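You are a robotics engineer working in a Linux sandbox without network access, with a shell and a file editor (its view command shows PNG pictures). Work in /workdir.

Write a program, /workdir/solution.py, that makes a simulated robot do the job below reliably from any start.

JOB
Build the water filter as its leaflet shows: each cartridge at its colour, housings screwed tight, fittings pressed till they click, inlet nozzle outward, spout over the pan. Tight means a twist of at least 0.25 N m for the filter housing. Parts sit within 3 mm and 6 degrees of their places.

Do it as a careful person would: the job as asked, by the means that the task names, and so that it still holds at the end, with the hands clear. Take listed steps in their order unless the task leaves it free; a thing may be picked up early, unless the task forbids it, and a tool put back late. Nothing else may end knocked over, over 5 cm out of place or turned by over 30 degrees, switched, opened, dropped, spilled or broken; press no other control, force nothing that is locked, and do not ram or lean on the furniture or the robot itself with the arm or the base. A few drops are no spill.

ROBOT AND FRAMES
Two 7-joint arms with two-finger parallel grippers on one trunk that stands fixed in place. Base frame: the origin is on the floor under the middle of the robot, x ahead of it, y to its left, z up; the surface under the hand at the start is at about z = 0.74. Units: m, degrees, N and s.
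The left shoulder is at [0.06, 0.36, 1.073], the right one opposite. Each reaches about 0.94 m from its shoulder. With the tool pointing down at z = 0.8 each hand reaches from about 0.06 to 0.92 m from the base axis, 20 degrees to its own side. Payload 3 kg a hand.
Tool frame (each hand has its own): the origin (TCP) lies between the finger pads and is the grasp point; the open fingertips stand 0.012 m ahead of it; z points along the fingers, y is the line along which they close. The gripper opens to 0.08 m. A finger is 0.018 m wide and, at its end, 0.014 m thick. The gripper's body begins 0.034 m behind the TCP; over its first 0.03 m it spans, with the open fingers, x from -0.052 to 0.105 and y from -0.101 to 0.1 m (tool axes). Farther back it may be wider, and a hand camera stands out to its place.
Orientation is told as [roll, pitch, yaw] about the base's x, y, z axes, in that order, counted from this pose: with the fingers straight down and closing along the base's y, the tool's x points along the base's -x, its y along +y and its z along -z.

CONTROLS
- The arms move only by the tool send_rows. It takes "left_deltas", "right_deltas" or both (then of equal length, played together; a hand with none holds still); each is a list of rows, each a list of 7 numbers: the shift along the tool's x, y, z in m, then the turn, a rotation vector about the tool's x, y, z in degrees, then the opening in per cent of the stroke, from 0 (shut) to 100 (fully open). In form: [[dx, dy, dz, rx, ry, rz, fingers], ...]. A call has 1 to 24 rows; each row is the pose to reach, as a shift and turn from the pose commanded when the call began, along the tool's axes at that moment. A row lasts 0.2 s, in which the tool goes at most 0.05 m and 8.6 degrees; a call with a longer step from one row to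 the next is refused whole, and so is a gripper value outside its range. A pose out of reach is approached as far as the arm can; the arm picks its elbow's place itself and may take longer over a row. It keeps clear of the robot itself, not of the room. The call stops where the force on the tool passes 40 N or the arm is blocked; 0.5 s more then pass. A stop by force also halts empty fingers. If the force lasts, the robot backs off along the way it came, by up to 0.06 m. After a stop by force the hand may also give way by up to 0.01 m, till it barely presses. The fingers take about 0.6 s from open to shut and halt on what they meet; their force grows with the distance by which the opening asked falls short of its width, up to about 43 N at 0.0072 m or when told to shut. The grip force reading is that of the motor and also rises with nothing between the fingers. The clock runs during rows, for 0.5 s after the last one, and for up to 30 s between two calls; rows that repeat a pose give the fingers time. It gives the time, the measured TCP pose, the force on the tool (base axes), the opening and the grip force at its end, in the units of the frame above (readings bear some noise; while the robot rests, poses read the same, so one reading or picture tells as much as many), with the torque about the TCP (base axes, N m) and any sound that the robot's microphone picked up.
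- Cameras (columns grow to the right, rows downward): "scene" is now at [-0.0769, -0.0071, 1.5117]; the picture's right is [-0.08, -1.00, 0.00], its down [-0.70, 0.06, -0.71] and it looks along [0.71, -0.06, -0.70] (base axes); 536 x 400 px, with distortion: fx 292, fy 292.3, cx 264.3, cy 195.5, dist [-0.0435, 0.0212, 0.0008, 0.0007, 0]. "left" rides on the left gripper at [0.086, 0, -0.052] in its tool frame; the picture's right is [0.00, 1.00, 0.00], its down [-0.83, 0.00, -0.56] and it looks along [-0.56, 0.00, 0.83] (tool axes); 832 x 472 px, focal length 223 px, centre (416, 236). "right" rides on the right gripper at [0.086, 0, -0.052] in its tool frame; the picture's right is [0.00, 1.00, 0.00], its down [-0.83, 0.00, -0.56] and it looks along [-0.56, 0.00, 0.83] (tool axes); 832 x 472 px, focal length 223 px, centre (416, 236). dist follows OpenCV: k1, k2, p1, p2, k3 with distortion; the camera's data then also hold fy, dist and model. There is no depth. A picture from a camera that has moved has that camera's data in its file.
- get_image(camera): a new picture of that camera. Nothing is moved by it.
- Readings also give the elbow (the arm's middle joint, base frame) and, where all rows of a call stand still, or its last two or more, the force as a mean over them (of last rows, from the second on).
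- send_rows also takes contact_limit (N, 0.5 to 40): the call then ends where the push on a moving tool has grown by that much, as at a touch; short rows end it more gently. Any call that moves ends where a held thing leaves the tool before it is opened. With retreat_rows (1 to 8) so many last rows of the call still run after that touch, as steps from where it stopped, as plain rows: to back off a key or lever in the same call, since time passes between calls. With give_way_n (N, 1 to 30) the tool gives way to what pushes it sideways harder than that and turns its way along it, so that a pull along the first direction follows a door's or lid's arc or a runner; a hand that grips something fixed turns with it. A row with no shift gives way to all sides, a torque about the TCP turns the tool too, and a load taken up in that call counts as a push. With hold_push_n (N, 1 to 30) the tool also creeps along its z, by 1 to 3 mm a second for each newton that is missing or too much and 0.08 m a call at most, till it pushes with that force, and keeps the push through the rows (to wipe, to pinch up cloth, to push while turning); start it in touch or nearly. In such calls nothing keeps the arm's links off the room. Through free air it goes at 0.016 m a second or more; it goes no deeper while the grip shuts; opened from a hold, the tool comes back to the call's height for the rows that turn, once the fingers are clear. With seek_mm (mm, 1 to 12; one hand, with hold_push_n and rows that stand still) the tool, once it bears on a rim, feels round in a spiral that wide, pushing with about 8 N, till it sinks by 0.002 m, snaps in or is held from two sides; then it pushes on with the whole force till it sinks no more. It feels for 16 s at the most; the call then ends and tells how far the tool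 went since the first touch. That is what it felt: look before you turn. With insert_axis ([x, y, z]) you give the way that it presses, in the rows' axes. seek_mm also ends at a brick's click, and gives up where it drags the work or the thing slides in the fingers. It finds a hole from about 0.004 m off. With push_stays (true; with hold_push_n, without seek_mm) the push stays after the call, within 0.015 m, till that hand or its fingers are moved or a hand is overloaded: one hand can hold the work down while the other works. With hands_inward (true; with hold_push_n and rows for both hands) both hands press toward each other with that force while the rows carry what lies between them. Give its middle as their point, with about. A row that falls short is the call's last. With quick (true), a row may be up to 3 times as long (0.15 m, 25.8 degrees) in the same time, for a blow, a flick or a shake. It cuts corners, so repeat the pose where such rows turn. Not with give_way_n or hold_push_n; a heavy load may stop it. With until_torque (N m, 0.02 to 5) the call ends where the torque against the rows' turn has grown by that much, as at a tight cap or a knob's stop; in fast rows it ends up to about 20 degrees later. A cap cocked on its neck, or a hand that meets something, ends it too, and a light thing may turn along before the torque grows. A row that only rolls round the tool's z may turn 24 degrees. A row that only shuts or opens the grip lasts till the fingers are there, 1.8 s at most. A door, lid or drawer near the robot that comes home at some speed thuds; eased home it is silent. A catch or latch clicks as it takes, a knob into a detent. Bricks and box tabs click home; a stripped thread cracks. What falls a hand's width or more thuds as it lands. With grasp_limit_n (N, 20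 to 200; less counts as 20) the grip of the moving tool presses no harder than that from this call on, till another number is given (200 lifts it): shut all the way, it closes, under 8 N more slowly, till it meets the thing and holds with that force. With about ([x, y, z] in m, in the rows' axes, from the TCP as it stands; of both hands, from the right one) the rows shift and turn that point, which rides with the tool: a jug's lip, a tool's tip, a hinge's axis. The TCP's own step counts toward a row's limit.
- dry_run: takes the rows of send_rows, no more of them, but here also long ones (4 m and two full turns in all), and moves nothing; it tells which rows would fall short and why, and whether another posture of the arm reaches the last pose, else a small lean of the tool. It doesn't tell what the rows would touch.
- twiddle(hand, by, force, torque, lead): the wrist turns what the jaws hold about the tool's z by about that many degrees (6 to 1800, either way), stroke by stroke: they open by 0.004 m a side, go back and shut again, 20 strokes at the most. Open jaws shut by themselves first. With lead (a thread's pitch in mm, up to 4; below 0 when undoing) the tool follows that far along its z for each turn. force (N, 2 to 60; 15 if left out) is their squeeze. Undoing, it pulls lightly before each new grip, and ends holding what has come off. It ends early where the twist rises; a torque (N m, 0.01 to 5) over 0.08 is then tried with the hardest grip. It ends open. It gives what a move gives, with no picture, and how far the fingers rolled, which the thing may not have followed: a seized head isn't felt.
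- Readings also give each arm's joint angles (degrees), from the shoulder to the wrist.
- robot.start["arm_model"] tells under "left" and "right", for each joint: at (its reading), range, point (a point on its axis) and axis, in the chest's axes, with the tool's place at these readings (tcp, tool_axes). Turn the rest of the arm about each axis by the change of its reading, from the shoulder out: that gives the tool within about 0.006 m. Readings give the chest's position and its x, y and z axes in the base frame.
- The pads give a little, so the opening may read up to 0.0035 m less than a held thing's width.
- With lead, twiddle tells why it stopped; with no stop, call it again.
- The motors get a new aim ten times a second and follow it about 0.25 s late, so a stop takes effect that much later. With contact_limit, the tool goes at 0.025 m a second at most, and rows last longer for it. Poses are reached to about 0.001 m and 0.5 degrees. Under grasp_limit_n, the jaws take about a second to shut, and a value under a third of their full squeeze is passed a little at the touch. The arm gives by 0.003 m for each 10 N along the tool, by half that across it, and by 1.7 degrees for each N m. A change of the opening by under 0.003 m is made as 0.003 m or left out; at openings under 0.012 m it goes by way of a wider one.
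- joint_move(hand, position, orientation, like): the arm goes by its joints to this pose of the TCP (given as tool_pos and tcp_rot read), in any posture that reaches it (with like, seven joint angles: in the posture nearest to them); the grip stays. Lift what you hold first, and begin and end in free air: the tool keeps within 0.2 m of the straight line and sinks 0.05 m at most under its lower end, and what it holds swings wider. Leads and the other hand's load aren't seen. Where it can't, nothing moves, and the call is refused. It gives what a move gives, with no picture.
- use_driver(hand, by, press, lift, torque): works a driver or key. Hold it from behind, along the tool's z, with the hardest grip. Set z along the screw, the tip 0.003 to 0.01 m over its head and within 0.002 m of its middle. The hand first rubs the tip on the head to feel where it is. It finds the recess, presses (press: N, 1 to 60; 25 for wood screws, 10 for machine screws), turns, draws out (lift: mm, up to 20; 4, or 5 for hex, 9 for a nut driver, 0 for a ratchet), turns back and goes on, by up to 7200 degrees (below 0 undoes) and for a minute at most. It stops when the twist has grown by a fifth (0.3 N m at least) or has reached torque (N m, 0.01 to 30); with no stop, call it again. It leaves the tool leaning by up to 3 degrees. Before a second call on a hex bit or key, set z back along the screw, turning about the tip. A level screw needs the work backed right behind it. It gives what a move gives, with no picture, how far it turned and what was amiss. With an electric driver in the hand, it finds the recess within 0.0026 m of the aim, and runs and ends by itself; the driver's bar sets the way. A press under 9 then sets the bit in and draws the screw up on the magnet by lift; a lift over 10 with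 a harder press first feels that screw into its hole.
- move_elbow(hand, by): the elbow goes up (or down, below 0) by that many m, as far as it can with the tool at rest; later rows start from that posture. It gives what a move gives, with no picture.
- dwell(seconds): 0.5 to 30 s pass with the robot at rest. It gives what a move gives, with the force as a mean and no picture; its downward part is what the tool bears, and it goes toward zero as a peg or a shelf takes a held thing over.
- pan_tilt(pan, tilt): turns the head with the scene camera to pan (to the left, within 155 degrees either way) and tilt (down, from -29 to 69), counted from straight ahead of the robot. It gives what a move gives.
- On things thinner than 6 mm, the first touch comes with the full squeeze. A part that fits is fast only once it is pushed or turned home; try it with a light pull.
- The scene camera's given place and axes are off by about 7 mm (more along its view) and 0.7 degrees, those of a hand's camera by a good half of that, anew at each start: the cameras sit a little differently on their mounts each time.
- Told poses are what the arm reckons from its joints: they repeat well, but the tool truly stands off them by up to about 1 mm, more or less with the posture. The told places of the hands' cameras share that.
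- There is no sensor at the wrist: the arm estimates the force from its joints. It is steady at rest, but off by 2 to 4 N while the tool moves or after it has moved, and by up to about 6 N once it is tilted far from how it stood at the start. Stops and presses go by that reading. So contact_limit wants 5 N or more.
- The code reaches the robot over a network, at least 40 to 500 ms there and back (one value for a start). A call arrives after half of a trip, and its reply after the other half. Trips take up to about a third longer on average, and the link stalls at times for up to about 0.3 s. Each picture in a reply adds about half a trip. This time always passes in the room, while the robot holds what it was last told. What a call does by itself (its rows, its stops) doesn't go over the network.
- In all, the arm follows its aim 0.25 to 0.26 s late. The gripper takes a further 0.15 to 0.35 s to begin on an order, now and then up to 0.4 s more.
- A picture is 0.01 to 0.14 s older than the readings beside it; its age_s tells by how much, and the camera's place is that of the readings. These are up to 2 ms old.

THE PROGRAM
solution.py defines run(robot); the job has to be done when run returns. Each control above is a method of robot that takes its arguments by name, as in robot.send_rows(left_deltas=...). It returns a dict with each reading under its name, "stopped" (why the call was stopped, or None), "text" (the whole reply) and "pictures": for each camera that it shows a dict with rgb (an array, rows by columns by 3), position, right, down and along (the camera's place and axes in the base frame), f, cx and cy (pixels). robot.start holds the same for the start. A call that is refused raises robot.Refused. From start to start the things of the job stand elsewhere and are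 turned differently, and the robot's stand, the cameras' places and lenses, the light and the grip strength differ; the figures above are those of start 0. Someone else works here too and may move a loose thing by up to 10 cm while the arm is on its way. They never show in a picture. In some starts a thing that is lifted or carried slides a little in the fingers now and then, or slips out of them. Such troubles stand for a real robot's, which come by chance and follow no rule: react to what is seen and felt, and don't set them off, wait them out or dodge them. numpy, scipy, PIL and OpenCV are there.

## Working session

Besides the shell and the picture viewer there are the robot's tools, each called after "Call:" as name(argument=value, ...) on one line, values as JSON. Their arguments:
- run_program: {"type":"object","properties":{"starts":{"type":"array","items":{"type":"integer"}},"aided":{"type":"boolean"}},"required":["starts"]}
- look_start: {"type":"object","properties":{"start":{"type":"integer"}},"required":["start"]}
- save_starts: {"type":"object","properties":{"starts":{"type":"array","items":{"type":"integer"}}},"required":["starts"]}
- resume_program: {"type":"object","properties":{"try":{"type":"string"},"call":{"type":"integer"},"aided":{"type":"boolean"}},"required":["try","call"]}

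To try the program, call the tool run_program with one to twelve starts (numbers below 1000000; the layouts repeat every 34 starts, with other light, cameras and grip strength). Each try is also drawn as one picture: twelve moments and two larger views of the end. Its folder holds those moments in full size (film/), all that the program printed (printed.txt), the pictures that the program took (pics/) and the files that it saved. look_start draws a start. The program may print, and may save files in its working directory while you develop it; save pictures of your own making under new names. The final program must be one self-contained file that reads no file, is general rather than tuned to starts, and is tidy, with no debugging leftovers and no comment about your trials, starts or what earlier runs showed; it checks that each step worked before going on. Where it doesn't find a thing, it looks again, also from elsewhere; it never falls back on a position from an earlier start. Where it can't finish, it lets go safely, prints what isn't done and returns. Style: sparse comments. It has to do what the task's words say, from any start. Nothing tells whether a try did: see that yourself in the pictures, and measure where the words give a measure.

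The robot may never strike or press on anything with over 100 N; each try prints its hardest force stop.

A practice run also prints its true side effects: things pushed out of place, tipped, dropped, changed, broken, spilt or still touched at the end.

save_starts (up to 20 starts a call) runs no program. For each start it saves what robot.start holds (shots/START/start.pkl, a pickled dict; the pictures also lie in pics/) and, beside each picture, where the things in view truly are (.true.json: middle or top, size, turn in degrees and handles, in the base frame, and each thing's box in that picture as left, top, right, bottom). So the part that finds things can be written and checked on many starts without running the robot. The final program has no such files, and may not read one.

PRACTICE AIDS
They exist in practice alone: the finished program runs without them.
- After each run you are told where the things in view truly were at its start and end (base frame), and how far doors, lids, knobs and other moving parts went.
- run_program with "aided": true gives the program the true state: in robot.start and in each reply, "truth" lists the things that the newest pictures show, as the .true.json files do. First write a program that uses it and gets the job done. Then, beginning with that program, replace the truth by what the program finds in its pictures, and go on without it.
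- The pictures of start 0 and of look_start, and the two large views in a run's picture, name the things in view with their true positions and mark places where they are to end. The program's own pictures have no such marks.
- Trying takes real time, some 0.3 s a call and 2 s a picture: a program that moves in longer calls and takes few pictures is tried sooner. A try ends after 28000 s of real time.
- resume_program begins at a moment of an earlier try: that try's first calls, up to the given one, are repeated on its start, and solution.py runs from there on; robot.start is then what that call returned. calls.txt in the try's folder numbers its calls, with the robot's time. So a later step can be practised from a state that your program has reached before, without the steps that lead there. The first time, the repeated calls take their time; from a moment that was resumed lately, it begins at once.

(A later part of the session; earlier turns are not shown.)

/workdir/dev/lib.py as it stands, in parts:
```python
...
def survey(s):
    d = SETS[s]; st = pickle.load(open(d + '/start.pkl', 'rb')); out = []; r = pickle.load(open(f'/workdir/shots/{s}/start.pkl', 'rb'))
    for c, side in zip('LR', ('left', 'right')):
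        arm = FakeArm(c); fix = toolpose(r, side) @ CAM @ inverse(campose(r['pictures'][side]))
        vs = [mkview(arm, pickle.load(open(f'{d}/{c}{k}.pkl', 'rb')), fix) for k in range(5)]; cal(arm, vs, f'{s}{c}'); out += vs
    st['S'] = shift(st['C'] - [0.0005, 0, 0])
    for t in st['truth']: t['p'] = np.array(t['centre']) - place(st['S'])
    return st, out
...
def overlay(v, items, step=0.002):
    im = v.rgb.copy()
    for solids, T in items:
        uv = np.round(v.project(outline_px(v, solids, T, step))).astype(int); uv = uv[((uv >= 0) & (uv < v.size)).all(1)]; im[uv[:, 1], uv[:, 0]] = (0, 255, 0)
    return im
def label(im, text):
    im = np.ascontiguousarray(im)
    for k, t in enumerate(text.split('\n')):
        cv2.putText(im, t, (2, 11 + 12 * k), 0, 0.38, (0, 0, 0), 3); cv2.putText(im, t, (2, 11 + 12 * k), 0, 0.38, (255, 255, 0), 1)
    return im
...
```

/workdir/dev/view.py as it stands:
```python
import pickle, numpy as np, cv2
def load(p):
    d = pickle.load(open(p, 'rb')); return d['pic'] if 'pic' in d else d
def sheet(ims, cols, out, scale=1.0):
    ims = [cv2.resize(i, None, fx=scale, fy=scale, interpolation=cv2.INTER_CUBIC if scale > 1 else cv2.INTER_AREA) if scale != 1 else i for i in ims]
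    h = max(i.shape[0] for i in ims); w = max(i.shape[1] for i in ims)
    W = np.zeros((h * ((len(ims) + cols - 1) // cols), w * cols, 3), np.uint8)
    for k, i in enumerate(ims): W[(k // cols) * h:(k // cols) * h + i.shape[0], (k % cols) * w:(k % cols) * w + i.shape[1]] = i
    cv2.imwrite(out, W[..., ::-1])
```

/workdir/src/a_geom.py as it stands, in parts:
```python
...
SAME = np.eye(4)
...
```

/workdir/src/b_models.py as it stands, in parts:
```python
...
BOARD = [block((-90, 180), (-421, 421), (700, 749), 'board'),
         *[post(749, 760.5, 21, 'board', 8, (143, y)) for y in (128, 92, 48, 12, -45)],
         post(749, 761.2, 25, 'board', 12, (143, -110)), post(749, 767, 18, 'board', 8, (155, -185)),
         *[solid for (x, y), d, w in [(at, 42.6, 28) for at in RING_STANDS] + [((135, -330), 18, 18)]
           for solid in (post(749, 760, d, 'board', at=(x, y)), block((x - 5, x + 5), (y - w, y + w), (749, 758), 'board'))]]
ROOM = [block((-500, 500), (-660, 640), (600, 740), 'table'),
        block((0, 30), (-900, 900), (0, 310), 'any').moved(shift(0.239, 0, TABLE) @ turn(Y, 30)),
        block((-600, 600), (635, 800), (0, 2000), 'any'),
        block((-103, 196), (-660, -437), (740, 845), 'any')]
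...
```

```bash
cd /workdir; cat src/d_arm.py src/e_bench.py
```

```text
# The arms.

DOWN = frame(np.diag([-1.0, 1.0, -1.0]))
EASY = np.radians([0, 20, 0, 100, 0, 60, -45])
PALM_CLOUD = Cloud(PALM, 0.01)
FINGER_CLOUD = Cloud(fingers(0)[4:], 0.004)


class Trouble(Exception):
    """A step didn't go as it should."""


def hand_clearance(poses, gaps, obstacles, cap=0.02):
    """Room round the hand at each pose; its body counts as 2 mm thicker than it is."""
    room = PALM_CLOUD.clearance(poses, obstacles, cap + 0.002) - 0.002
    free = room > min(cap, 0) - 0.002
    out = np.broadcast_to(shift(np.multiply.outer(gaps, Y / 2)), poses.shape)[free]
    sides = np.array([poses[free] @ out, poses[free] @ turn(Z, 180) @ out])
    room[free] = np.minimum(room[free], FINGER_CLOUD.clearance(sides, obstacles, cap).reshape(2, -1).min(0))
    return room


class Arm:
    """One arm. Its anchor turns the poses it tells into the frame of the filter's base; its mount is the camera's pose on the tool."""

    def __init__(self, robot, side):
        self.robot, self.side, self.sign = robot, side, 1 if side == 'left' else -1
        model, picture = robot.start['arm_model'][side], robot.start['pictures'][side]
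        chest = frame(np.array(robot.start['chest axes']).T, robot.start['chest position'])
        self.zero, self.limits = np.radians(model['at']), np.radians(model['range']).T
        self.limits[0, 3] = np.radians(30)
        self.pivots, self.axes = apply(chest, model['point']), unit(np.array(model['axis']) @ chest[:3, :3].T)
        self.tool = chest @ frame(np.array(model['tool_axes']).T, model['tcp'])
        self.read(robot.start)
        u, _, v = np.linalg.svd(np.c_[picture['right'], picture['down'], picture['along']])
        self.anchor, self.mount, self.balance = SAME, inverse(self.told) @ frame(u @ v, picture['position']), np.ones(3)
        self.opening, self.load, self.heard = self.gap, None, ''

    @property
    def pose(self):
        return self.anchor @ self.told

    def read(self, reply):
        get = lambda name: np.array(reply[f'{self.side}_{name}'])
        self.told = frame(Rotation.from_euler('xyz', get('tcp_rot'), degrees=True).as_matrix(), get('tool_pos')) @ DOWN
        self.gap, self.force, self.q = float(get('finger_gap')), get('contact_force'), np.radians(get('joint angles'))
        self.stopped, self.text = reply['stopped'], reply['text']

    def chain(self, q):
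        """Tool poses, and each joint's pivot and axis, for rows of joint angles."""
        T, pivots, axes = self.anchor, [], []
        for pivot, axis, change in zip(self.pivots, self.axes, (q - self.zero).T):
            K = np.cross(np.eye(3), axis)
            R = np.eye(3) + np.sin(change)[:, None, None] * K + (1 - np.cos(change))[:, None, None] * (K @ K)
            T = T @ frame(R, pivot - R @ pivot)
            pivots.append(T[:, :3, :3] @ pivot + place(T))
            axes.append(T[:, :3, :3] @ axis)
        return T @ self.tool, np.stack(pivots, 1), np.stack(axes, 1)

    def strain(self, q, easy=EASY):
        """How awkward postures are, and the slope of that."""
        weight = np.array([0.15, 0.1, 0.4, 0.1, 0.1, 0.1, 0.02])
        over = q - np.clip(q, self.limits[0] + 0.45, self.limits[1] - 0.45)
        return (weight * (q - easy) ** 2 + 6 * over ** 2).sum(-1), 2 * weight * (q - easy) + 12 * over

    def converge(self, goals, q, easy=None):
        """Joint angles for the goals, going on from q and drawn toward an easy posture; NaN where there are none."""
        q = np.array(np.broadcast_to(q, (len(goals), 7)))
        for k in range(15 if easy is None else 40):
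            tool, pivots, axes = self.chain(q)
            error = np.c_[place(goals) - place(tool), 0.3 * rotvec(goals @ inverse(tool))]
            J = np.concatenate([np.cross(axes, place(tool)[:, None] - pivots), 0.3 * axes], 2)
            pull = -0.25 * self.strain(q, easy)[1] if k < 30 and easy is not None else 0 * q
            rest = error - (pull[:, None] @ J)[:, 0]
            step = pull + (J @ np.linalg.solve(J.swapaxes(1, 2) @ J + 2e-4 * np.eye(6), rest[..., None]))[..., 0]
            step /= np.maximum(1, abs(step).max(1, keepdims=True) / 0.35)
            q = np.clip(q + step, *self.limits + [[0.1], [-0.1]])
        return np.where(norm(error)[:, None] < 0.001, q, np.nan)

    def balls(self, q):
        """Middles and radii of balls that cover the forearm and the wrist."""
        _, pivots, axes = self.chain(q)
        wrist, (forearm, across, down) = pivots[:, 5], -self.sign * axes[:, 4:].swapaxes(0, 1)
        wrist = wrist + across * ((pivots[:, 6] - wrist) * across).sum(1, keepdims=True)
        head = pivots[:, 6] + down * ((wrist - pivots[:, 6]) * down).sum(1, keepdims=True)
        balls = [(pivots[:, 3], 0.11), *[(head + down * t, 0.047) for t in (-0.04, 0, 0.03)], ((head + wrist) / 2, 0.052),
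                 *[(wrist + across * t, 0.054) for t in (-0.015, 0.02, 0.055, 0.085)],
                 *[(wrist - forearm * t + across * side, r) for t, side, r in
                   ((0.05, 0.083, 0.05), (0.1, 0.075, 0.048), (0.15, 0.055, 0.05), (0.2, 0.015, 0.064), (0.25, 0, 0.064), (0.31, 0, 0.07))]]
        return np.stack([middle for middle, _ in balls], 1), np.array([radius for _, radius in balls])

    def link_clearance(self, q, obstacles):
        middles, radii = self.balls(q)
        return (distance(obstacles, middles) - radii).min(1)

    def postures(self, goals, obstacles):
        """The easiest posture for each goal and its cost, which is infinite where there is none."""
        seeds = np.radians([[0, 20, 0, 100, j5, 60, j7] for j5, j7 in ((0, -45), (60, -160), (-60, 70), (60, 70), (-60, -160))])
        best, least, left = np.zeros((len(goals), 7)), np.full(len(goals), np.inf), np.arange(len(goals))
        for elbow in (0, -1, 1):
            easy = EASY + np.eye(7)[2] * elbow
            q = self.converge(np.repeat(goals[left], len(seeds), 0), np.tile(seeds, (len(left), 1)), easy)
            found, q = np.isfinite(q[:, 0]), np.nan_to_num(q)
            room = self.link_clearance(q, obstacles)
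            cost = np.where(found & (room > 0.003), self.strain(q)[0] + np.clip(1 - room / 0.02, 0, 1), np.inf)
            k = cost.reshape(len(left), -1).argmin(1) + np.arange(len(left)) * len(seeds)
            best[left], least[left] = q[k], cost[k]
            left = left[np.isinf(cost[k]) & found.reshape(len(left), -1).any(1)]
            if not len(left):
                break
        return best, least

    def clearance(self, poses, obstacles, cap=0.02):
        room = hand_clearance(poses, max(self.gap, self.opening), obstacles, cap)
        if self.load:
            room = np.minimum(room, self.load.kind.cloud.clearance(poses @ self.load.pose, obstacles, cap))
        return room

    def call(self, control, **arguments):
        try:
            self.read(getattr(self.robot, control)(**arguments))
        except self.robot.Refused as refusal:
            raise Trouble(f'{control} was refused: {refusal}')

    def send(self, poses, **options):
        """Play the poses as rows; True if nothing stopped them."""
        for k in range(0, len(poses), 24):
            steps = inverse(self.pose) @ poses[k:k + 24]
            rows = np.c_[place(steps), np.degrees(rotvec(steps)), np.full(len(steps), min(100, self.opening / 0.0008))]
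            self.call('send_rows', **{self.side + '_deltas': rows.tolist()}, **options)
            if self.stopped or 'out of reach' in self.text:
                return False
        return True

    def slide(self, goal, step=0.02, **options):
        n = int(max(norm(place(goal) - place(self.pose)) / step, norm(rotvec(goal @ inverse(self.pose))) / 0.1)) + 1
        return self.send(between(self.pose, goal, np.arange(1, n + 1) / n), **options)

    def settle(self, goal):
        """Go to a pose close by, as exactly as the readings tell."""
        for _ in range(3):
            if norm(place(goal) - place(self.pose)) < 0.0003 and norm(rotvec(goal @ inverse(self.pose))) < 0.005:
                return
            if not self.slide(goal):
                raise Trouble(f'the arm did not get there: {self.stopped}')

    def grip(self, opening, **options):
        self.opening = opening
        self.send(self.pose[None], **options)

    def rest(self, seconds=0.5):
        self.call('dwell', seconds=seconds)

    def look(self):
        self.rest()
        return View(self, self.robot.get_image(camera=self.side)['pictures'][self.side])

    def way_out(self, pose, obstacles):
        """The way up from a pose that has the most room, per unit of height, and how high it stays free."""
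        rises = np.arange(0, 0.3, 0.008)
        ways = np.array([Z, Z - X * 0.4, Z - X, Z + Y * 0.5, Z - Y * 0.5, Z - X * 0.7 + Y, Z - X * 0.7 - Y, Z + X * 0.4])
        rooms = []
        for way in ways:
            rooms.append(self.clearance(shift(np.outer(rises, way)) @ pose, obstacles, 0.008))
            if rooms[-1].min() >= min(0.006, rooms[-1][0] - 0.001):
                return way, np.inf
        k = np.argmax([room[1:].min() for room in rooms])
        tight = rooms[k] < min(0.0005, rooms[k][0] - 0.001)
        return ways[k], pose[2, 3] + rises[tight][0] - 0.008 if tight.any() else np.inf

    def route(self, goal, q, obstacles):
        """Poses and postures that lead to the goal through free air, no higher than need be.

        The first and the last leg are straight; the joints turn evenly in those between.
        """
        ends, postures = np.array([self.pose, goal]), np.array([self.q, q])
        ways, ceilings = (np.array(x) for x in zip(*[self.way_out(end, obstacles) for end in ends]))
        tight = min(0.008, self.link_clearance(postures, obstacles).min() - 0.005)
        for height in (0, 0.8, 0.82, 0.84, 0.86, 0.88, 0.9, 0.92, 0.95, 0.98, 1.02, 1.07, 1.15):
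            raised = shift(ways * np.maximum(np.minimum(height, ceilings) - ends[:, 2, 3], 0)[:, None]) @ ends
            over = self.converge(raised, postures)
            if np.isnan(over).any():
                raised = shift(-0.4 * np.maximum(raised[:, 2, 3] - ends[:, 2, 3], 0)[:, None] * X) @ raised
                over = self.converge(raised, postures)
                legs = np.vstack([between(a, b, np.linspace(0.1, 1, 20)) for a, b in zip(ends, raised)])
                if np.isnan(over).any() or self.clearance(legs, obstacles).min() < 0.004:
                    continue
            for back in (0, 0.1, 0.2, 0.3) if height > 0.94 else (0,):
                drawn = self.converge(shift(-np.clip(raised[:, 0, 3] + 0.2, 0, back)[:, None] * X) @ raised, over)
                stops = np.array([over[0], *drawn[np.isfinite(drawn[:, 0])], over[1]])
                path = np.vstack([np.linspace(a, b, int(abs(b - a).max() / 0.025) + 2) for a, b in zip(stops, stops[1:])])
                poses = self.chain(path)[0]
                near = norm(place(poses)[:, None] - place(raised)) + 0.1 * norm(rotvec(poses[:, None] @ inverse(raised)))
                if self.link_clearance(path, obstacles).min() > tight and \
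                        (self.clearance(poses, obstacles) >= np.minimum(0.004 + 0.3 * near.min(1), 0.014)).all():
                    return raised, stops
        raise Trouble('there is no free way')

    def glide(self, goal, **options):
        if not self.slide(goal, **options):
            raise Trouble(f'the arm was stopped on its way: {self.stopped}')

    def travel(self, goal, q, obstacles):
        raised, stops = self.route(goal, q, obstacles)
        if norm(place(raised[0]) - place(self.pose)) > 0.002:
            self.glide(raised[0])
        path = [p for a, b in zip(stops, stops[1:]) if abs(b - a).max() > 0.02
                for p in np.linspace(a, b, int(abs(b - a).max() / 1.2) + 2)[1:]] or stops[-1:]
        for pose, like in zip([*self.chain(np.array(path))[0][:-1], raised[1]], path):
            told = inverse(self.anchor) @ pose
            self.call('joint_move', hand=self.side, position=place(told).tolist(), like=np.degrees(like).tolist(),
                      orientation=Rotation.from_matrix((told @ DOWN)[:3, :3]).as_euler('xyz', degrees=True).tolist())
            if self.stopped:
                raise Trouble(f'the arm was stopped on its way: {self.stopped}')
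        if norm(place(goal) - place(self.pose)) > 0.002:
            self.glide(goal)

    def reach(self, goal, obstacles):
        q, cost = self.postures(goal[None], obstacles)
        if not np.isfinite(cost[0]):
            raise Trouble('the place is out of reach')
        self.travel(goal, q[0], obstacles)

    def solids(self):
        """The arm, roughly, as an obstacle for the other one."""
        pivots = self.chain(self.q[None])[1][0] * 1e3
        joints = [pivots[0], pivots[3], pivots[5], pivots[6]]
        return moved(self.pose, PALM + fingers(self.gap)) + [rod(a, b, 150, 'any') for a, b in zip(joints, joints[1:])]


# What is on the bench, and finding it.

LARGE = [CARTRIDGES[2], HOUSING, CARTRIDGES[1], CARTRIDGES[0], SPOUT]
SMALL = [RING, COLLAR, PAN, KNOB, LINK, GRID, ELBOW, SIEVE, VALVE, STOPPER]


class Part:
    """One part: its pose is None while it is missing, and counts from the tool while it is held."""

    def __init__(self, kind):
        self.kind, self.pose, self.last, self.held, self.fitted = kind, None, None, False, False


class Bench:
    def __init__(self):
        self.parts = [Part(kind) for kind in LARGE + SMALL for _ in range({HOUSING: 3, RING: 3, LINK: 2}.get(kind, 1))]

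    def known(self, *without):
        placed = [p for p in self.parts if p.pose is not None and not p.held and p not in without]
        return FIXED + [solid for p in placed for solid in moved(p.pose, p.kind.solids)]

    def missing(self, kind=None):
        return [p for p in self.parts if p.pose is None and kind in (None, p.kind)]

    def taken(self, point):
        """Whether a point lies in or right at a known part, its hollows included."""
        parts = self.known()[len(FIXED):]
        return distance(ROOM[1:] + [Solid(s.pose, s.half, '', s.is_round) for s in parts], point) < 0.002

    def sweep(self, kind, views, area, tries, least):
        """Look for the missing parts of one kind: on their stands, and wherever their colour shows in the area."""
        grid = lattice(*area, (0.744, 0.79 + min(kind.radius, 0.07)), 0.004)
        for home in kind.homes:
            if self.missing(kind) and not self.taken(apply(home, kind.points[0])):
                found = Search(kind, views, self.known(), place(home), 0.01).best([], [home])
                if found and found.edges > 0.38 and found.seen > 0.5 and mismatch(kind, home, found.pose)[0] < 0.006:
                    self.missing(kind)[0].pose = found.pose
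        if not self.missing(kind):
            return
        for spot in hot_spots([Window(view, self.known()) for view in views], kind.key, grid, 40):
            if self.missing(kind) and tries >= 0 and not self.taken(spot):
                search = Search(kind, views, self.known(), spot, kind.radius)
                found = search.best(search.around(spot))
                if found and found.quality > least and not self.taken(place(found.pose)):
                    self.missing(kind)[0].pose = found.pose
                else:
                    tries -= 1

    def take_stock(self, views, area=((-0.3, 0.24), (-0.46, 0.56))):
        for kinds, tries, least in ((LARGE, 1, 0.55), (LARGE, 2, 0.48), (SMALL, 2, 0.6), (SMALL, 3, 0.54), (LARGE + SMALL, 6, 0.46)):
            for kind in kinds:
                if self.missing(kind):
                    self.sweep(kind, views, area, tries, least)
```

```bash
cd /workdir; cat src/f_plan.py dev/e4lib.py dev/e6.py dev/devlog.py dev/devstart.py dev/lg.sh
```

```text
# Choosing where to look from, and how to take a part so that it can be put where it has to go.

def lifted(poses, height):
    return shift(Z * np.asarray(height)[..., None]) @ poses


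def viewpoints(arm, centre, size, obstacles, others=(), near=0.115):
    """Tool poses from which the camera sees a thing well, and from another side than the other eyes; with their costs."""
    sides = [Z] + [(turn(Z, a) @ turn(Y, t))[:3, 2] for t in (20, 38, 55) for a in range(0, 360, 30)]
    eyes = np.array([centre + side * (near + size) * k for side in sides for k in (1, 1.3, 1.7, 2.2)])
    probes = centre + DIRECTIONS[:100:5] * size * 0.6
    probes = probes[distance(obstacles, probes) > 0] if (distance(obstacles, probes) > 0).any() else probes
    costs = 6 * (cast(obstacles, eyes[:, None], probes - eyes[:, None]) < 0.98).mean(1) + 2 * np.log(norm(eyes - centre))
    for other in others:
        costs += 3 * np.clip(1 - angle(eyes - centre, other - centre) / 55, 0, 1)
    turns = np.array([turn(Z, yaw) @ turn(Y, pitch) @ DOWN for yaw in range(0, 360, 30) for pitch in (0, 28)])
    tools = (shift(eyes)[:, None] @ turns @ shift(-place(arm.mount))).reshape(-1, 4, 4)
    costs = np.repeat(costs, len(turns)) + 0.3 * (1 + tools[:, 2, 2] > 0.01)
    local = apply(inverse(tools), probes)
    q = apply(inverse(arm.mount), local)
    hidden = cast(fingers(arm.gap) + PALM[:2], place(arm.mount), local - place(arm.mount)) < 1
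    costs += 6 * (hidden | (abs(q[..., :2]) > q[..., 2:] * (1.3, 0.8)).any(-1)).mean(1)
    costs += 2 * norm(place(tools) - place(arm.pose)) + 0.35 * norm(rotvec(tools @ inverse(arm.pose)))
    best = np.argsort(costs)[:500]
    best = best[arm.clearance(tools[best], obstacles) > 0.018]
    return tools[best], costs[best]


def comfort(tools):
    """The cost of a tool's lean: none straight down, and infinite from below."""
    lean = angle(tools[..., :3, 2], -Z)
    return np.where(lean < 92, (lean / 60) ** 2, np.inf)


def holds(grips, pose):
    """Families of tool poses, in a part's frame, that put the pads on its grips and differ in place only; with costs."""
    up = pose[2, :3]
    level = unit(np.cross(Z, up) + 1e-6 * X)
    for line, width, axis in grips:
        across = [axis, -axis] if axis is not None else turn(Z, np.arange(0, 360, 15))[:, :3, :3] @ level
        length, along = norm(line[1] - line[0]), unit(line[1] - line[0])
        points = np.linspace(*line, int(length / 0.001) + 1)
        places = line.mean(0) + along * np.linspace(-1, 1, int(min(length, 0.03) / 0.002) + 7)[:, None] * (length / 2 + 0.007)
        for y in (y for y in across if abs(up @ y) < 0.6):
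            aside = np.cross(y, along)
            tcps = (places[:, None] + aside * np.arange(-0.008, 0.009, 0.002)[:, None]).reshape(-1, 3)
            for R in turn(y, np.arange(0, 360, 15 if abs(up[2]) > 0.8 else 7.5))[:, :3, :3] @ np.c_[aside, y, along]:
                if up @ R[:, 2] < 0.03:
                    x, _, z = np.moveaxis((points - tcps[:, None]) @ R, -1, 0)
                    depth = np.minimum(0.009 - abs(x), np.minimum(z + 0.006, 0.012 - z))
                    span = np.clip(depth / 0.002, 0, 1).sum(1) * 0.001
                    costs = 2 * np.clip(1 - span / min(length + 0.001, 0.013), 0, 1) + 2 * abs(up @ y)
                    costs += 2 * np.clip(1 - depth.max(1) / 0.007, 0, 1) ** 2 + 8 * norm(np.cross(tcps, up)) + 20 * abs(tcps @ aside)
                    fit = (depth.max(1) > 0.0022) & (span > min(0.0045, length * 0.7))
                    if fit.any():
                        yield frame(R, tcps[fit]), costs[fit], width, line.mean(0)


def room_cost(room):
    return np.where(room > 0.0003, 1.5 * np.clip(1 - room / 0.003, 0, 1) ** 2 + 0.4 * np.clip(1 - room / 0.008, 0, 1), np.inf)


def way_in(tools, gaps, obstacles, heights=(0, 0.007, 0.018, 0.035, 0.06)):
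    """The least room round the open hand on its way straight down to each pose."""
    room = np.full(len(tools), 0.008)
    for height in heights:
        free = room > 0
        room[free] = np.minimum(room[free], hand_clearance(lifted(tools[free], height), gaps[free], obstacles, 0.008))
    return room


def leading(groups, costs, count):
    """The cheapest few of each group, by index."""
    order = np.lexsort((costs, groups))
    rank = np.arange(len(order)) - np.searchsorted(groups[order], groups[order])
    return order[(rank < count) & np.isfinite(costs[order])]


class Plan:
    """An arm, its tool's pose on the part, the width and the opening there, the part's target, and postures over both places."""

    def __init__(self, cost, arm, tool, width, gap, target, postures):
        self.cost, self.arm, self.tool, self.width, self.gap = cost, arm, tool, width, gap
        self.target, self.postures = target, postures


class Planner:
    """Plans for one part as it lies now. Rough ones may take it endwise or askew, only to carry it somewhere else."""

    def __init__(self, part, obstacles, rough=False):
        self.kind, self.pose, self.obstacles = part.kind, part.pose, obstacles
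        own, families = moved(part.pose, part.kind.solids), []
        for tools, costs, width, middle in holds(part.kind.grips + part.kind.tips * rough, part.pose):
            upright = abs(part.pose[2, 2]) > 0.8
            for skew in (0, -15, 15, -30, 30) if rough and not upright else (0,):
                if not rough or angle((part.pose @ tools[0])[:3, 2], -Z) < 48:
                    families.append((about(middle, turn(part.pose[2, :3], skew)) @ tools, costs + abs(skew) / 20, width, skew))
        middles = np.array([frame(tools[0, :3, :3], place(tools).mean(0)) for tools, *_ in families])
        likely = PALM_CLOUD.clearance(part.pose @ middles, obstacles, -0.009 - part.kind.radius / 3) > -0.0091 - part.kind.radius / 3
        families = [family for family, keep in zip(families, likely) if keep] or families[:1]
        tools, costs = np.vstack([f[0] for f in families]), np.concatenate([f[1] for f in families])
        family = np.repeat(np.arange(len(families)), [len(f[1]) for f in families])
        widths, skews = np.array([f[2:] for f in families])[family].T
        k = np.flatnonzero(hand_clearance(part.pose @ tools, widths + 0.005, obstacles, 0.001) > 0.0003)
        k = k[(hand_clearance(tools[k], widths[k] + 0.0005, part.kind.solids, 0.001) > -0.0003) | (skews[k] != 0)]
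        k = k[leading(family[k], costs[k] + RANDOM.uniform(0, 0.4, len(k)), 8 if rough else 20)]
        gaps = np.minimum(0.08, widths[k] + np.array([0.024, 0.016, 0.01, 0.006])[:, None])
        totals = np.array([cost + room_cost(way_in(part.pose @ tools[k], gap, obstacles + own))
                           for gap, cost in zip(gaps, (0.1, 0, 0.25, 0.7))])
        self.tools, self.widths, self.family = tools[k], widths[k], family[k]
        self.costs, self.gaps = totals.min(0) + costs[k] + comfort(part.pose @ tools[k]), gaps[totals.argmin(0), np.arange(len(k))]

    def best(self, targets, arms, lean=1.0, extra=0.0):
        """The cheapest plan that brings the part to one of the targets, or None. The lean at the target is weighted."""
        bounds = self.costs[:, None] + lean * comfort(targets @ self.tools[:, None]) + extra
        order = np.argsort(bounds + RANDOM.uniform(0, 0.3, bounds.shape), None)[:np.isfinite(bounds).sum()]
        plans, tried = [], set()
        for first in range(0, min(len(order), 15000), 1000):
            k, t = np.unravel_index(order[first:first + 1000], bounds.shape)
            if plans and min(plan.cost for plan in plans) < bounds[k, t].min() + 2:
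                break
            costs = bounds[k, t] + room_cost(way_in(targets[t] @ self.tools[k], np.minimum(0.08, self.widths[k] + 0.007), self.obstacles))
            pairs = self.family[k] * len(targets) + t
            best = [n for n in leading(pairs, costs, 1) if pairs[n] not in tried]
            best = sorted(best, key=costs.__getitem__)[:60]
            tried.update(pairs[best])
            plans += self.reachable(costs[best], k[best], targets[t[best]], arms) if best else []
        return min(plans, key=lambda plan: plan.cost, default=None)

    def reachable(self, costs, chosen, targets, arms):
        plans = []
        ends = np.stack([self.pose @ self.tools[chosen], targets @ self.tools[chosen]], 1).reshape(-1, 4, 4)
        for arm, bias in arms:
            q, strain = arm.postures(ends, self.obstacles)
            above = arm.converge(lifted(ends, 0.04), np.nan_to_num(q)).reshape(-1, 2, 7)
            totals = costs + bias + 0.5 * strain.reshape(-1, 2).sum(1) + 0.15 * np.ptp(above, axis=1).max(1)
            plans += [Plan(total, arm, self.tools[k], self.widths[k], self.gaps[k], target, postures)
                      for total, k, target, postures in zip(totals, chosen, targets, above) if np.isfinite(total)]
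        return plans


GOAL = {'link1': (LINK, (-50, 92, 782.3)), 'link2': (LINK, (-50, 26, 782.3)), 'sieve': (SIEVE, (-50, 150, 781)), 'valve': (VALVE, (-50, -66, 781.1)),
        'stopper': (STOPPER, (-50, -24, 782.3)), 'elbow': (ELBOW, (-50, 150, 780)), 'knob': (KNOB, (-50, -66, 803)), 'collar': (COLLAR, (45, -135, 780)),
        'pan': (PAN, (-40, -135, 780)), 'grid': (GRID, (-40, -135, 782.5)), 'spout': (SPOUT, (45, -135, 788)),
        **{f'ring{k}': (RING, (*at, 780)) for k, at in enumerate(BOSSES)}, **{f'cart{k}': (CARTRIDGES[k], (*at, 791.7)) for k, at in enumerate(BOSSES)},
        **{f'housing{k}': (HOUSING, (*at, 784)) for k, at in enumerate(BOSSES)}}
def variants(kind, goal):
    T = goal @ turn(Z, np.arange(0, 360, 360 / (kind.turns or 12)))
    return np.vstack([T, T @ turn(X, 180)]) if kind.ends else T
def mm(T): return (place(T) * 1e3).round(1).tolist()
class Lab:
    def __init__(self, robot, s=None, last=None):
        self.robot = robot; self.s, self.arms, self.B = cached(robot, s); self.n = 0; self.parked = set()
        if last:
            d = pickle.load(open(last, 'rb'))
            for p, (_, T, h) in zip(self.B.parts, d['parts']): p.pose, p.held = T, h
    def obs(self, arm, *wo): return self.B.known(*wo) + [x for a in self.arms if a is not arm for x in a.solids()]
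    def use(self, arm):
        for a in self.arms:
            if a is not arm and a not in self.parked: park(a, self.obs(a)); self.parked.add(a)
        self.parked.discard(arm)
    def look(self, arm, name):
        v = arm.look(); self.n += 1
        pickle.dump(dict(rgb=v.rgb, lens=v.lens, tool=v.tool, gap=v.gap, anchor=arm.anchor, mount=arm.mount, balance=arm.balance, parts=[(p.kind.name, p.pose, p.held) for p in self.B.parts]), open(f'v{self.n:03d}_{name}.pkl', 'wb'))
        return v
    def observe(self, arm, centre, size, name, n=2, wo=()):
        views = []
        for _ in range(n):
            tools, costs = viewpoints(arm, centre, size, self.obs(arm, *wo), [place(v.pose) for v in views])
            q, strain = arm.postures(tools[:60], self.obs(arm)); k = np.argmin(costs[:60] + 0.5 * strain)
            arm.travel(tools[k], q[k], self.obs(arm)); views.append(self.look(arm, name))
        return views
    def pick(self, part, targets, lean=1.0, rough=False, squeeze=None, arms=None):
        t = _time.time()
        plan = Planner(part, self.B.known(part), rough).best(targets, [(a, 0) for a in arms or self.arms], lean)
        if not plan: raise Trouble('no plan')
        arm = plan.arm; grasp = part.pose @ plan.tool
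        log('PLAN', part.kind.name, f'{plan.cost:.1f}', arm.side, f'w {plan.width * 1e3:.0f} gap {plan.gap * 1e3:.0f} lean {angle(grasp[:3, 2], -Z):.0f},{angle((plan.target @ plan.tool)[:3, 2], -Z):.0f}', 'tcp', mm(plan.tool), f'{_time.time() - t:.1f}s')
        self.use(arm); arm.grip(plan.gap)
        arm.travel(lifted(grasp, 0.04), plan.postures[0], self.obs(arm))
        v = self.look(arm, 'hover')
        f = Search(part.kind, [v], self.B.known(part), place(part.pose), 0.01).refine(part.pose, (0.002, 0.002, 0.0005, 0.02, 0.02, 0.08))
        log('HOVER', mm(part.pose), mm(f.pose), f'q {f.quality:.2f} fill {f.fill:.2f}', np.round(mismatch(part.kind, part.pose, f.pose), 4))
        part.pose = f.pose; grasp = part.pose @ plan.tool
        arm.slide(lifted(grasp, 0.03)); arm.slide(lifted(grasp, 0.004), contact_limit=8); arm.slide(grasp, 0.002, contact_limit=6)
        arm.grip(0 if squeeze is None else plan.width - squeeze)
        log('GRIP gap %.1f width %.1f' % (arm.gap * 1e3, plan.width * 1e3))
        part.pose, part.held, arm.load = inverse(arm.pose) @ part.pose, True, part
        arm.slide(lifted(arm.pose, 0.012), 0.004); arm.slide(lifted(grasp, 0.04))
        return plan
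    def in_hand(self, arm, name='hand', base=False):
        part = arm.load; v = self.look(arm, name)
        f = Search(part.kind, [v], self.B.known(), place(arm.pose @ part.pose), 0.01, False).refine(arm.pose @ part.pose, (0.001, 0.0005, 0.001, 0.02, 0.06, 0.03), arm.pose)
        new = inverse(arm.pose) @ f.pose
        log('INHAND', mm(part.pose), mm(new), np.degrees(rotvec(new @ inverse(part.pose))).round(1), f'q {f.quality:.2f} fill {f.fill:.2f}')
        part.pose = new
        if base:
            w = Window(v, self.B.known()[len(FIXED):] + SLAB + MOUNTS + moved(f.pose, part.kind.solids)); cam = inverse(v.pose)
            x, e = align([(w, SOCKETS + LABELS)], lambda x: (cam @ shift(x[:3]) @ spin(x[3:]))[None], (0.001, 0.001, 0.0005, 0.003, 0.003, 0.003), (3, 2, 1.5, 1.5))
            log('BASE', (x * 1e3).round(1), e.mean().round(2)); arm.anchor = inverse(shift(x[:3]) @ spin(x[3:])) @ arm.anchor
    def over(self, plan, height, off=(0, 0)):
        arm = plan.arm; part = arm.load
        arm.travel(lifted(plan.target @ inverse(part.pose), max(0.04, height + 0.01)), plan.postures[1], self.obs(arm))
        arm.slide(lifted(plan.target @ inverse(part.pose), height + 0.004)); self.in_hand(arm, 'over', True)
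        arm.settle(shift(off[0], off[1], height) @ plan.target @ inverse(part.pose))
    def where(self, arm, plan, note=''):
        T = arm.pose @ arm.load.pose; log('AT', note, ((place(T) - place(plan.target)) * 1e3).round(1), arm.force)
    def release(self, plan, spare=0.007, up=0.05):
        arm = plan.arm; part = arm.load
        part.pose, part.held, arm.load = arm.pose @ part.pose, False, None
        arm.grip(min(0.08, plan.width + spare)); arm.slide(lifted(arm.pose, up))
    def check(self, arm, part, goal, n=2):
        views = self.observe(arm, place(goal), part.kind.radius, 'check', n, [part])
        S = Search(part.kind, views, self.B.known(part), place(goal), 0.015, False); f = S.refine(part.pose)
        log('CHECK', part.kind.name, 'off', ((place(f.pose) - place(goal)) * 1e3).round(1), 'turn %.1f' % mismatch(part.kind, goal, f.pose)[1], f'q {f.quality:.2f} fill {f.fill:.2f}')
        part.pose = f.pose
    def part(self, kind, k=0): return [p for p in self.B.parts if p.kind is kind][k]
    def goal(self, name): kind, at = GOAL[name]; return kind.standing(*at)
    def push(self, arm, force, rows=8, **o):
        axis = arm.pose[:3, :3].T @ -Z
        if axis[2] < 0.999: o['insert_axis'] = axis.round(4).tolist()
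        arm.send(np.repeat(arm.pose[None], rows, 0), hold_push_n=force, **o)
    def attempt(self, f):
        try: f()
        except Trouble as e:
            log('TROUBLE', e)
            for a in self.arms:
                if a.load: a.load.pose, a.load.held, a.load = None, False, None
    def fit(self, name, k, height, steps, off=(0, 0), after=None, **o):
        L = self; kind = GOAL[name][0]; part = L.part(kind, k); goal = L.goal(name); log('=====', name)
        plan = L.pick(part, variants(kind, goal), **o); arm = plan.arm
        L.in_hand(arm); L.over(plan, height, off); L.where(arm, plan, 'start')
        arm.slide(lifted(arm.pose, -height - 0.006), 0.0015, contact_limit=5); L.where(arm, plan, 'touch')
        for force, extra in steps:
            L.push(arm, force, **extra); L.where(arm, plan, f'push {force} {extra}')
        L.release(plan)
        if after: after(arm, part, plan)
        L.check(arm, part, plan.target)
    def press(self, arm, point, gap=0.0, yaw=0, forces=(8, 14, 20, 25, 30)):
        top = shift(np.array(point) + Z * 0.012) @ turn(Z, yaw) @ DOWN
        arm.grip(gap); arm.reach(lifted(top, 0.02), self.obs(arm)); arm.slide(lifted(top, 0.008)); arm.settle(lifted(top, 0.007))
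        arm.slide(lifted(top, -0.004), 0.0015, contact_limit=5); log('touch %.1f' % ((arm.pose[2, 3] - top[2, 3]) * 1e3))
        for f in forces:
            self.push(arm, f, 8); log('push', f, '%.1f' % ((arm.pose[2, 3] - top[2, 3]) * 1e3))
            if 'heard' in arm.text: break
        arm.slide(lifted(top, 0.03))


def run(robot):
    L = Lab(robot)
    ramp = [(8, {}), (14, {}), (20, {}), (25, {}), (30, {})]
    if L.s == 15:
        L.attempt(lambda: L.fit('sieve', 0, 0.015, [(5, {}), (10, {})]))
        L.attempt(lambda: L.fit('valve', 0, 0.012, [(8, dict(seek_mm=3))], after=lambda arm, part, plan: L.press(arm, (-0.05, -0.066, 0.8131))))
        L.attempt(lambda: L.fit('elbow', 0, 0.03, ramp, lean=3))
        L.attempt(lambda: L.fit('knob', 0, 0.015, ramp, lean=3))
        L.attempt(lambda: L.fit('collar', 0, 0.02, [], lean=3))
        L.attempt(lambda: L.fit('spout', 0, 0.012, ramp, lean=3))
    else:
        for k, squeeze in enumerate((0.001, 0.003, None)):
            L.attempt(lambda: L.fit(f'ring{k}', k, 0.018, [], squeeze=squeeze, lean=3))
        for k in (0, 1, 2):
            L.attempt(lambda: L.fit(f'cart{k}', 0, 0.022, [(8, {}), (20, {})], lean=3))


import pickle, time as _time
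LOG = open('log.txt', 'w')
def log(*a):
    LOG.write(' '.join(str(x) for x in a) + '\n'); LOG.flush()
_call = Arm.call
def _logged(self, control, **k):
    try:
        _call(self, control, **k)
    except Trouble as e:
        log('  REFUSED', e); raise
    keep = [l for l in self.text.split('\n') if l.strip() and not (l.startswith(('left_', 'right_', 'chest', 'head', 'time_s')) or 'joints allow' in l or 'stops so far' in l)]
    t = [l.split()[1] for l in self.text.split('\n') if l.startswith('time_s')]
    o = {a: (np.round(b, 3).tolist() if not isinstance(b, (str, bool)) else b) for a, b in k.items() if not a.endswith('deltas') and a not in ('hand', 'position', 'orientation', 'like', 'seconds')}
    e = ''
    if control == 'joint_move': e = f" dq={np.abs(np.degrees(self.q) - k['like']).max():.0f} fk={1e3 * norm(place(self.chain(self.q[None])[0][0]) - place(self.pose)):.1f}"
    log(f"  {t[0] if t else ''} {self.side[0]} {control[:5]} {o or ''} p={np.round(place(self.pose) * 1e3, 1).tolist()} F={self.force.round(1).tolist()} gap={self.gap * 1e3:.1f} q={np.degrees(self.q).round().astype(int).tolist()}{e} {'STOP ' if self.stopped else ''}{keep or ''}")
Arm.call = _logged


import glob as _glob
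def cached(robot, s=None):
    now = robot.start
    for f in _glob.glob('/workdir/shots/*/start.pkl') if s is None else ():
        r = pickle.load(open(f, 'rb'))
        if np.allclose(r['left_tool_pos'], robot.start['left_tool_pos'], atol=2e-4) and np.allclose(r['right_tool_pos'], robot.start['right_tool_pos'], atol=2e-4):
            s = int(f.split('/')[-2]); break
    robot.start = pickle.load(open(f'/workdir/shots/{s}/start.pkl', 'rb'))
    arms = [Arm(robot, x) for x in ('left', 'right')]
    if 'left_tool_pos' not in now: now = robot.dwell(seconds=0.5)
    for a in arms: a.read(now); a.opening = a.gap
    for a in arms: a.mount, a.anchor, a.balance, _ = pickle.load(open(f'/workdir/dev/cache/cal{s}{a.side[0].upper()}.pkl', 'rb'))
    B = Bench()
    for p, (n, T) in zip(B.parts, pickle.load(open(f'/workdir/dev/cache/inv{s}.pkl', 'rb'))): p.pose = T
    return s, arms, B
def park(arm, obstacles):
    arm.reach(arm.anchor @ shift(0.3, 0.36 * arm.sign, 1.15) @ DOWN, obstacles)
#!/bin/bash
grep -v "^  [0-9.]* [lr] \(joint\|dwell\).* $" $1/log.txt | grep -v "send_  p=.* $" | sed 's/ q=\[[^]]*\]//; s/; the commanded pose[^"]*//; s/the force on the tool changed by as much as was asked/touch/' | cut -c1-${2:-420}
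```

```bash
cd /workdir; cat dev/lib.py dev/plan_t.py dev/inv.py dev/e7.py; ls runs; ls dev
```

```text
import glob, pickle, os, time, sys
for _f in sorted(glob.glob('/workdir/src/[a-z]_*.py')): exec(compile(open(_f).read(), _f, 'exec'))
from view import sheet, load
np.set_printoptions(precision=3, suppress=True, linewidth=200)
CAM = frame(np.array([[0, 1, 0], [-0.8265, 0, -0.563], [-0.563, 0, 0.8265]]).T, (0.086, 0, -0.052))
class FakeArm:
    def __init__(s, side): s.side = side; s.mount = CAM; s.anchor = SAME; s.gap = 0.08; s.balance = np.ones(3)
def campose(P):
    u, _, v = np.linalg.svd(np.c_[P['right'], P['down'], P['along']]); return frame(u @ v, P['position'])
def toolpose(r, side): return frame(Rotation.from_euler('xyz', r[side + '_tcp_rot'], degrees=True).as_matrix(), r[side + '_tool_pos']) @ DOWN
def mkview(arm, d, fix=SAME):
    arm.gap = d.get('gap', 0.08); arm.told = d['pose'] if 'pose' in d else fix @ campose(d['pic']) @ inverse(CAM)
    v = View(arm, d['pic']); v.target = d.get('target'); return v
def cal(arm, views, key):
    f = f'/workdir/dev/cache/cal{key}.pkl'
    if not os.path.exists(f):
        e = calibrate(arm, views); pickle.dump((arm.mount, arm.anchor, arm.balance, e), open(f, 'wb'))
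    arm.mount, arm.anchor, arm.balance, arm.e = pickle.load(open(f, 'rb'))
def session(s):
    d = f'/workdir/runs/007_start{s}'; st = pickle.load(open(d + '/start.pkl', 'rb')); out = {}
    for c in 'LR':
        arm = FakeArm(c)
        for f in sorted(glob.glob(f'{d}/{c}_*.pkl'), key=lambda f: f[-7:]): out.setdefault(f.split('_')[-2], []).append(mkview(arm, pickle.load(open(f, 'rb'))))
        cal(arm, [v for v in out['base'] if v.arm is arm], f's{s}{c}')
    for t in st['truth']: t['p'] = np.array(t['centre']) - place(st['S'])
    return st, out
SETS = {int(d.split('start')[1]): d for d in sorted(glob.glob('/workdir/runs/00[45]_start*')) if os.path.exists(d + '/R4.pkl')}
def survey(s):
    d = SETS[s]; st = pickle.load(open(d + '/start.pkl', 'rb')); out = []; r = pickle.load(open(f'/workdir/shots/{s}/start.pkl', 'rb'))
    for c, side in zip('LR', ('left', 'right')):
        arm = FakeArm(c); fix = toolpose(r, side) @ CAM @ inverse(campose(r['pictures'][side]))
        vs = [mkview(arm, pickle.load(open(f'{d}/{c}{k}.pkl', 'rb')), fix) for k in range(5)]; cal(arm, vs, f'{s}{c}'); out += vs
    st['S'] = shift(st['C'] - [0.0005, 0, 0])
    for t in st['truth']: t['p'] = np.array(t['centre']) - place(st['S'])
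    return st, out
def outline_px(v, solids, T, step=0.001):
    eye = apply(inverse(T), place(v.pose)); P = np.vstack([s.outline(eye, step)[0] for s in solids])
    ok = (cast(solids, eye, P - eye, 1e-4) > 0.999) & (distance(solids, P) > -1e-4); P = apply(T, P[ok]); return P[apply(inverse(v.pose), P)[:, 2] > 0.01]
def draw(v, solids, T, half=None, size=240, step=0.001, centre=None):
    P = outline_px(v, solids, T, step); c = place(T) if centre is None else np.array(centre); eye = place(v.pose)
    half = half or (norm(P - c).max() * 1.25 if len(P) else 0.03)
    a = unit(c - eye); r = unit(np.cross(a, Z + 0.05 * X)); d = np.cross(a, r); t = np.linspace(-half, half, size)
    im = cv2.remap(v.rgb, v.project(c + t[None, :, None] * r + t[:, None, None] * d).astype(np.float32), None, cv2.INTER_CUBIC)
    Q = eye + (P - eye) * (norm(c - eye) / ((P - eye) @ a))[:, None] - c
    uv = np.round((np.c_[Q @ r, Q @ d] / half + 1) / 2 * (size - 1)).astype(int); uv = uv[((uv >= 0) & (uv < size)).all(1)]
    im[uv[:, 1], uv[:, 0]] = (0, 255, 0); return im
def overlay(v, items, step=0.002):
    im = v.rgb.copy()
    for solids, T in items:
        uv = np.round(v.project(outline_px(v, solids, T, step))).astype(int); uv = uv[((uv >= 0) & (uv < v.size)).all(1)]; im[uv[:, 1], uv[:, 0]] = (0, 255, 0)
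    return im
def label(im, text):
    im = np.ascontiguousarray(im)
    for k, t in enumerate(text.split('\n')):
        cv2.putText(im, t, (2, 11 + 12 * k), 0, 0.38, (0, 0, 0), 3); cv2.putText(im, t, (2, 11 + 12 * k), 0, 0.38, (255, 255, 0), 1)
    return im
def show(S,f,w,size=300):
    kind=S.kind; rel=inverse(w.pose)@f.pose
    P,n,off,st=w.edges(kind.seen,rel,1.5); m=np.minimum(2*st,1)*np.exp(-(off/0.8)**2)
    c=w.view.project(place(f.pose)[None])[0]; uv=w.view.pixels(apply(rel,P)); h=abs(uv-c).max()*1.2
    M=np.array([[size/2/h,0,size/2-c[0]*size/2/h],[0,size/2/h,size/2-c[1]*size/2/h]])
    im=cv2.warpAffine((255*(w.view.rgb/255.)**0.7).astype(np.uint8),M,(size,size),flags=cv2.INTER_CUBIC)
    for (u,v),k in zip(uv@M[:,:2].T+M[:,2],m): cv2.circle(im,(int(u),int(v)),1,(int(255*(1-k)),int(255*k),0),-1)
    return im
ims=[]
KINDS={k.name:k for k in LARGE+SMALL}
def loadv(f):
    d=pickle.load(open(f,'rb')); a=FakeArm('x'); a.anchor,a.mount,a.balance,a.told,a.gap=d['anchor'],d['mount'],d['balance'],d['tool'],d['gap']
    L=d['lens']; v=View(a,dict(rgb=d['rgb'],f=L[0,0],cx=L[0,2]+0.5,cy=L[1,2]+0.5)); v.parts=[(KINDS[n],(a.anchor@a.told@T if h else T)) for n,T,h in d['parts'] if T is not None]; v.name=os.path.basename(f)[:-4]; return v
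def crop(v,c,half=0.04,size=400,lines=False):
    im=draw(v,[s for k,T in v.parts for s in moved(T,k.solids) if norm(place(T)-c)<half*1.5]+SOCKETS if lines else ROOM[3:],SAME,half,size,centre=c); return label((255*(im/255.)**0.8).astype(np.uint8),v.name)
import sys; sys.path.insert(0,'/workdir/dev')
from lib import *
class R: pass
def setup(s):
    r=R(); r.start=pickle.load(open(f'/workdir/shots/{s}/start.pkl','rb')); arms=[Arm(r,x) for x in ('left','right')]
    for a in arms: a.anchor=pickle.load(open(f'/workdir/dev/cache/cal{s}{a.side[0].upper()}.pkl','rb'))[1]
    B=Bench()
    for p,(n,T) in zip(B.parts,pickle.load(open(f'/workdir/dev/cache/inv{s}.pkl','rb'))): assert p.kind.name==n; p.pose=T
    return arms,B
def variants(kind,goal):
    T=goal@turn(Z,np.arange(0,360,360/(kind.turns or 12)))
    return np.vstack([T,T@turn(X,180)]) if kind.ends else T
GOAL={LINK:(-50,92,782.3),SIEVE:(-50,150,783),VALVE:(-50,-66,781.1),STOPPER:(-50,-24,782.3),ELBOW:(-50,150,780),HOUSING:(40,40,790)}
def show_plan(pl,p): return f'{pl.cost:.1f} {pl.arm.side[0]} w{pl.width*1e3:.0f}+{(pl.gap-pl.width)*1e3:.0f} lean {angle((p.pose@pl.tool)[:3,2],-Z):.0f},{angle((pl.target@pl.tool)[:3,2],-Z):.0f}' if pl else 'NONE'
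if __name__=='__main__':
  for s in map(int,sys.argv[1:]):
    arms,B=setup(s)
    for p in B.parts:
        if p.kind not in GOAL or p.pose is None or abs(p.pose[2,2])>0.9: continue
        t=time.time(); P=Planner(p,B.known(p)); out=f'{s} {p.kind.name[-7:]:8s} {(place(p.pose)*1e3).round().astype(int)} az {np.degrees(np.arctan2(p.pose[1,2],p.pose[0,2])):4.0f} n {np.isfinite(P.costs).sum()} {time.time()-t:.1f}s'
        for name,T in (('direct',variants(p.kind,p.kind.standing(*GOAL[p.kind]))),('stand',p.kind.standing(*((-40,-135,780.5) if p.kind is not HOUSING else (-200,100,740.5)))@turn(Z,np.arange(0,360,30)))):
            t=time.time(); pl=P.best(T,[(a,0) for a in arms]); out+=f' | {name} {show_plan(pl,p)} {time.time()-t:.1f}s'
        if not pl:
            t=time.time(); P=Planner(p,B.known(p),True)
            T=shift(-0.2,0,p.pose[2,3]-0.005)@turn(Z,np.arange(0,360,30))@frame(p.pose[:3,:3]); T=T[T[:,0,2]<-0.6]; T[:,2,3]=max(0.752,T[0,2,3])
            pl=P.best(T,[(a,0) for a in arms]); out+=f' | fetch {show_plan(pl,p)} n {np.isfinite(P.costs).sum()} {time.time()-t:.1f}s'
        if not pl:
            near=sorted([o for o in B.parts if o is not p and o.pose is not None],key=lambda o:norm(place(o.pose)-place(p.pose)))
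            sp=[o for o in B.parts if o.kind is SPOUT]
            for name,wo in (('spout',sp),('others',[o for o in near if o.kind is not SPOUT]),('all',near)):
                P=Planner(p,B.known(p,*wo),True); pl=P.best(T,[(a,0) for a in arms]); out+=f' | w/o {name} {show_plan(pl,p)} n {np.isfinite(P.costs).sum()}'
            print(out,place(arms[0].anchor),flush=True)
import sys; sys.path.insert(0,'/workdir/dev')
from lib import *
_best=Search.best
def best(self,starts,given=()):
    f=_best(self,starts,given); N[0]+=1
    if f: FOUND.append((self,f))
    return f
Search.best=best
ims=[]
for s in map(int,sys.argv[2:]):
    st,V=survey(s); T0=time.time(); FOUND=[]; N=[0]
    B=Bench(); B.take_stock(V)
    rej=[(round(float(f.quality),2),S.kind.name,(place(f.pose)*1e3).round().tolist()) for S,f in FOUND if not any(p.pose is not None and p.kind is S.kind and norm(place(p.pose)-place(f.pose))<0.015 for p in B.parts)]
    print(s,'best false',sorted(rej)[::-1][:2])
    for S,f in FOUND:
        if not any(p.pose is f.pose for p in B.parts): continue
        kind=S.kind
        tr=sorted([(norm(u['p']-place(f.pose))*1e3,u['tilt']) for u in st['truth'] if u['name']==kind.name]+[(-1,-1)]*(not any(u['name']==kind.name for u in st['truth'])))[0]
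        tilt=angle(f.pose[:3,2],Z); tl=min(tilt,180-tilt) if kind.ends else tilt
        if tr[0]>(11 if kind is ELBOW else 3) or tr[1]>=0 and abs(tl-tr[1])>6 or f.lead<0.08 or f.quality<0.55:
            print(f'{s} {kind.name:19s} fill {f.fill:.2f} edge {f.edges:.2f} seen {f.seen:.1f} lead {f.lead:.2f} tilt {tilt:.0f} true {tr[1]} err {tr[0]:.1f} {(place(f.pose)*1e3).round()}',flush=True)
        if kind in (VALVE,STOPPER,KNOB,ELBOW,LINK):
            w=max(S.windows,key=lambda w:w.agreement(kind,f.pose[None])[1][0])
            ims.append(label(draw(w.view,kind.solids,f.pose,size=150,step=kind.radius/12),f'{s} {f.fill:.2f} {f.edges:.2f} {f.lead:.2f}'))
    print(s,'missing',[p.kind.name for p in B.missing()],'searches',N[0],'total %.0f s'%(time.time()-T0))
    pickle.dump([(p.kind.name,p.pose) for p in B.parts],open(f'/workdir/dev/cache/inv{s}.pkl','wb'))
sheet(ims,12,f'/tmp/inv{sys.argv[1]}.png')


def run(robot):
    L = Lab(robot, 8, '/workdir/runs/012_start8/v008_over.pkl')
    for p in L.B.parts: p.held = False
    a = L.arms[0]; L.look(a, 'pushed')
    a.grip(0.039); L.look(a, 'open')
    for k in range(4):
        a.slide(lifted(a.pose, 0.006), 0.003); L.look(a, f'up{k}')
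002_start0
003_start1
004_start2
004_start3
005_start0
005_start1
005_start10
005_start11
005_start14
005_start15
005_start4
005_start5
005_start6
005_start7
005_start8
005_start9
006_start1
007_start3
007_start4
007_start8
008_start0
009_start0
010_start10
011_start10
012_start15
012_start8
013_start8
arm0.py
b.sh
ba.py
base.py
build0.sh
cache
d1L.pkl
d1R.pkl
data.py
data7.py
devlog.py
devstart.py
dims.py
e1.py
e2.py
e3.py
e4.py
e4lib.py
e5.py
e6.py
e7.py
fitparts.py
geom.py
inv.py
lg.sh
lib.py
m1.py
m2.py
m3.py
m4.py
m5.py
meas.py
plan_t.py
view.py
```

View /workdir/start0/pics/000_scene.png

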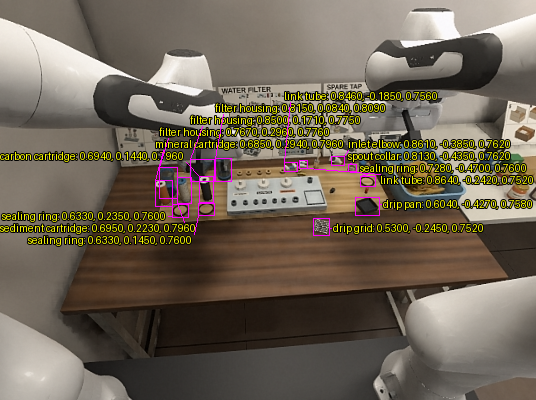

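```bash
cd /workdir; export OMP_NUM_THREADS=1 OPENBLAS_NUM_THREADS=1; cat dev/view.py; cat > /tmp/bin.py <<'E'
import sys; sys.path.insert(0,'/workdir/dev')
from lib import *
ims=[]
for s in (0,1,3,8,10,15):
    st,V=survey(s)
    for v in (V[7],V[8]):
        im=overlay(v,[(ROOM[3:4]+BOARD[:1],SAME)]); ims.append(label(im,str(s)))
sheet(ims,3,'/tmp/bin.png')
E
python /tmp/bin.py; python -c "
from PIL import Image; print(Image.open('/tmp/bin.png').size)"
```

```text
import pickle, numpy as np, cv2
def load(p):
    d = pickle.load(open(p, 'rb')); return d['pic'] if 'pic' in d else d
def sheet(ims, cols, out, scale=1.0):
    ims = [cv2.resize(i, None, fx=scale, fy=scale, interpolation=cv2.INTER_CUBIC if scale > 1 else cv2.INTER_AREA) if scale != 1 else i for i in ims]
    h = max(i.shape[0] for i in ims); w = max(i.shape[1] for i in ims)
    W = np.zeros((h * ((len(ims) + cols - 1) // cols), w * cols, 3), np.uint8)
    for k, i in enumerate(ims): W[(k // cols) * h:(k // cols) * h + i.shape[0], (k % cols) * w:(k % cols) * w + i.shape[1]] = i
    cv2.imwrite(out, W[..., ::-1])
(2496, 1888)
```

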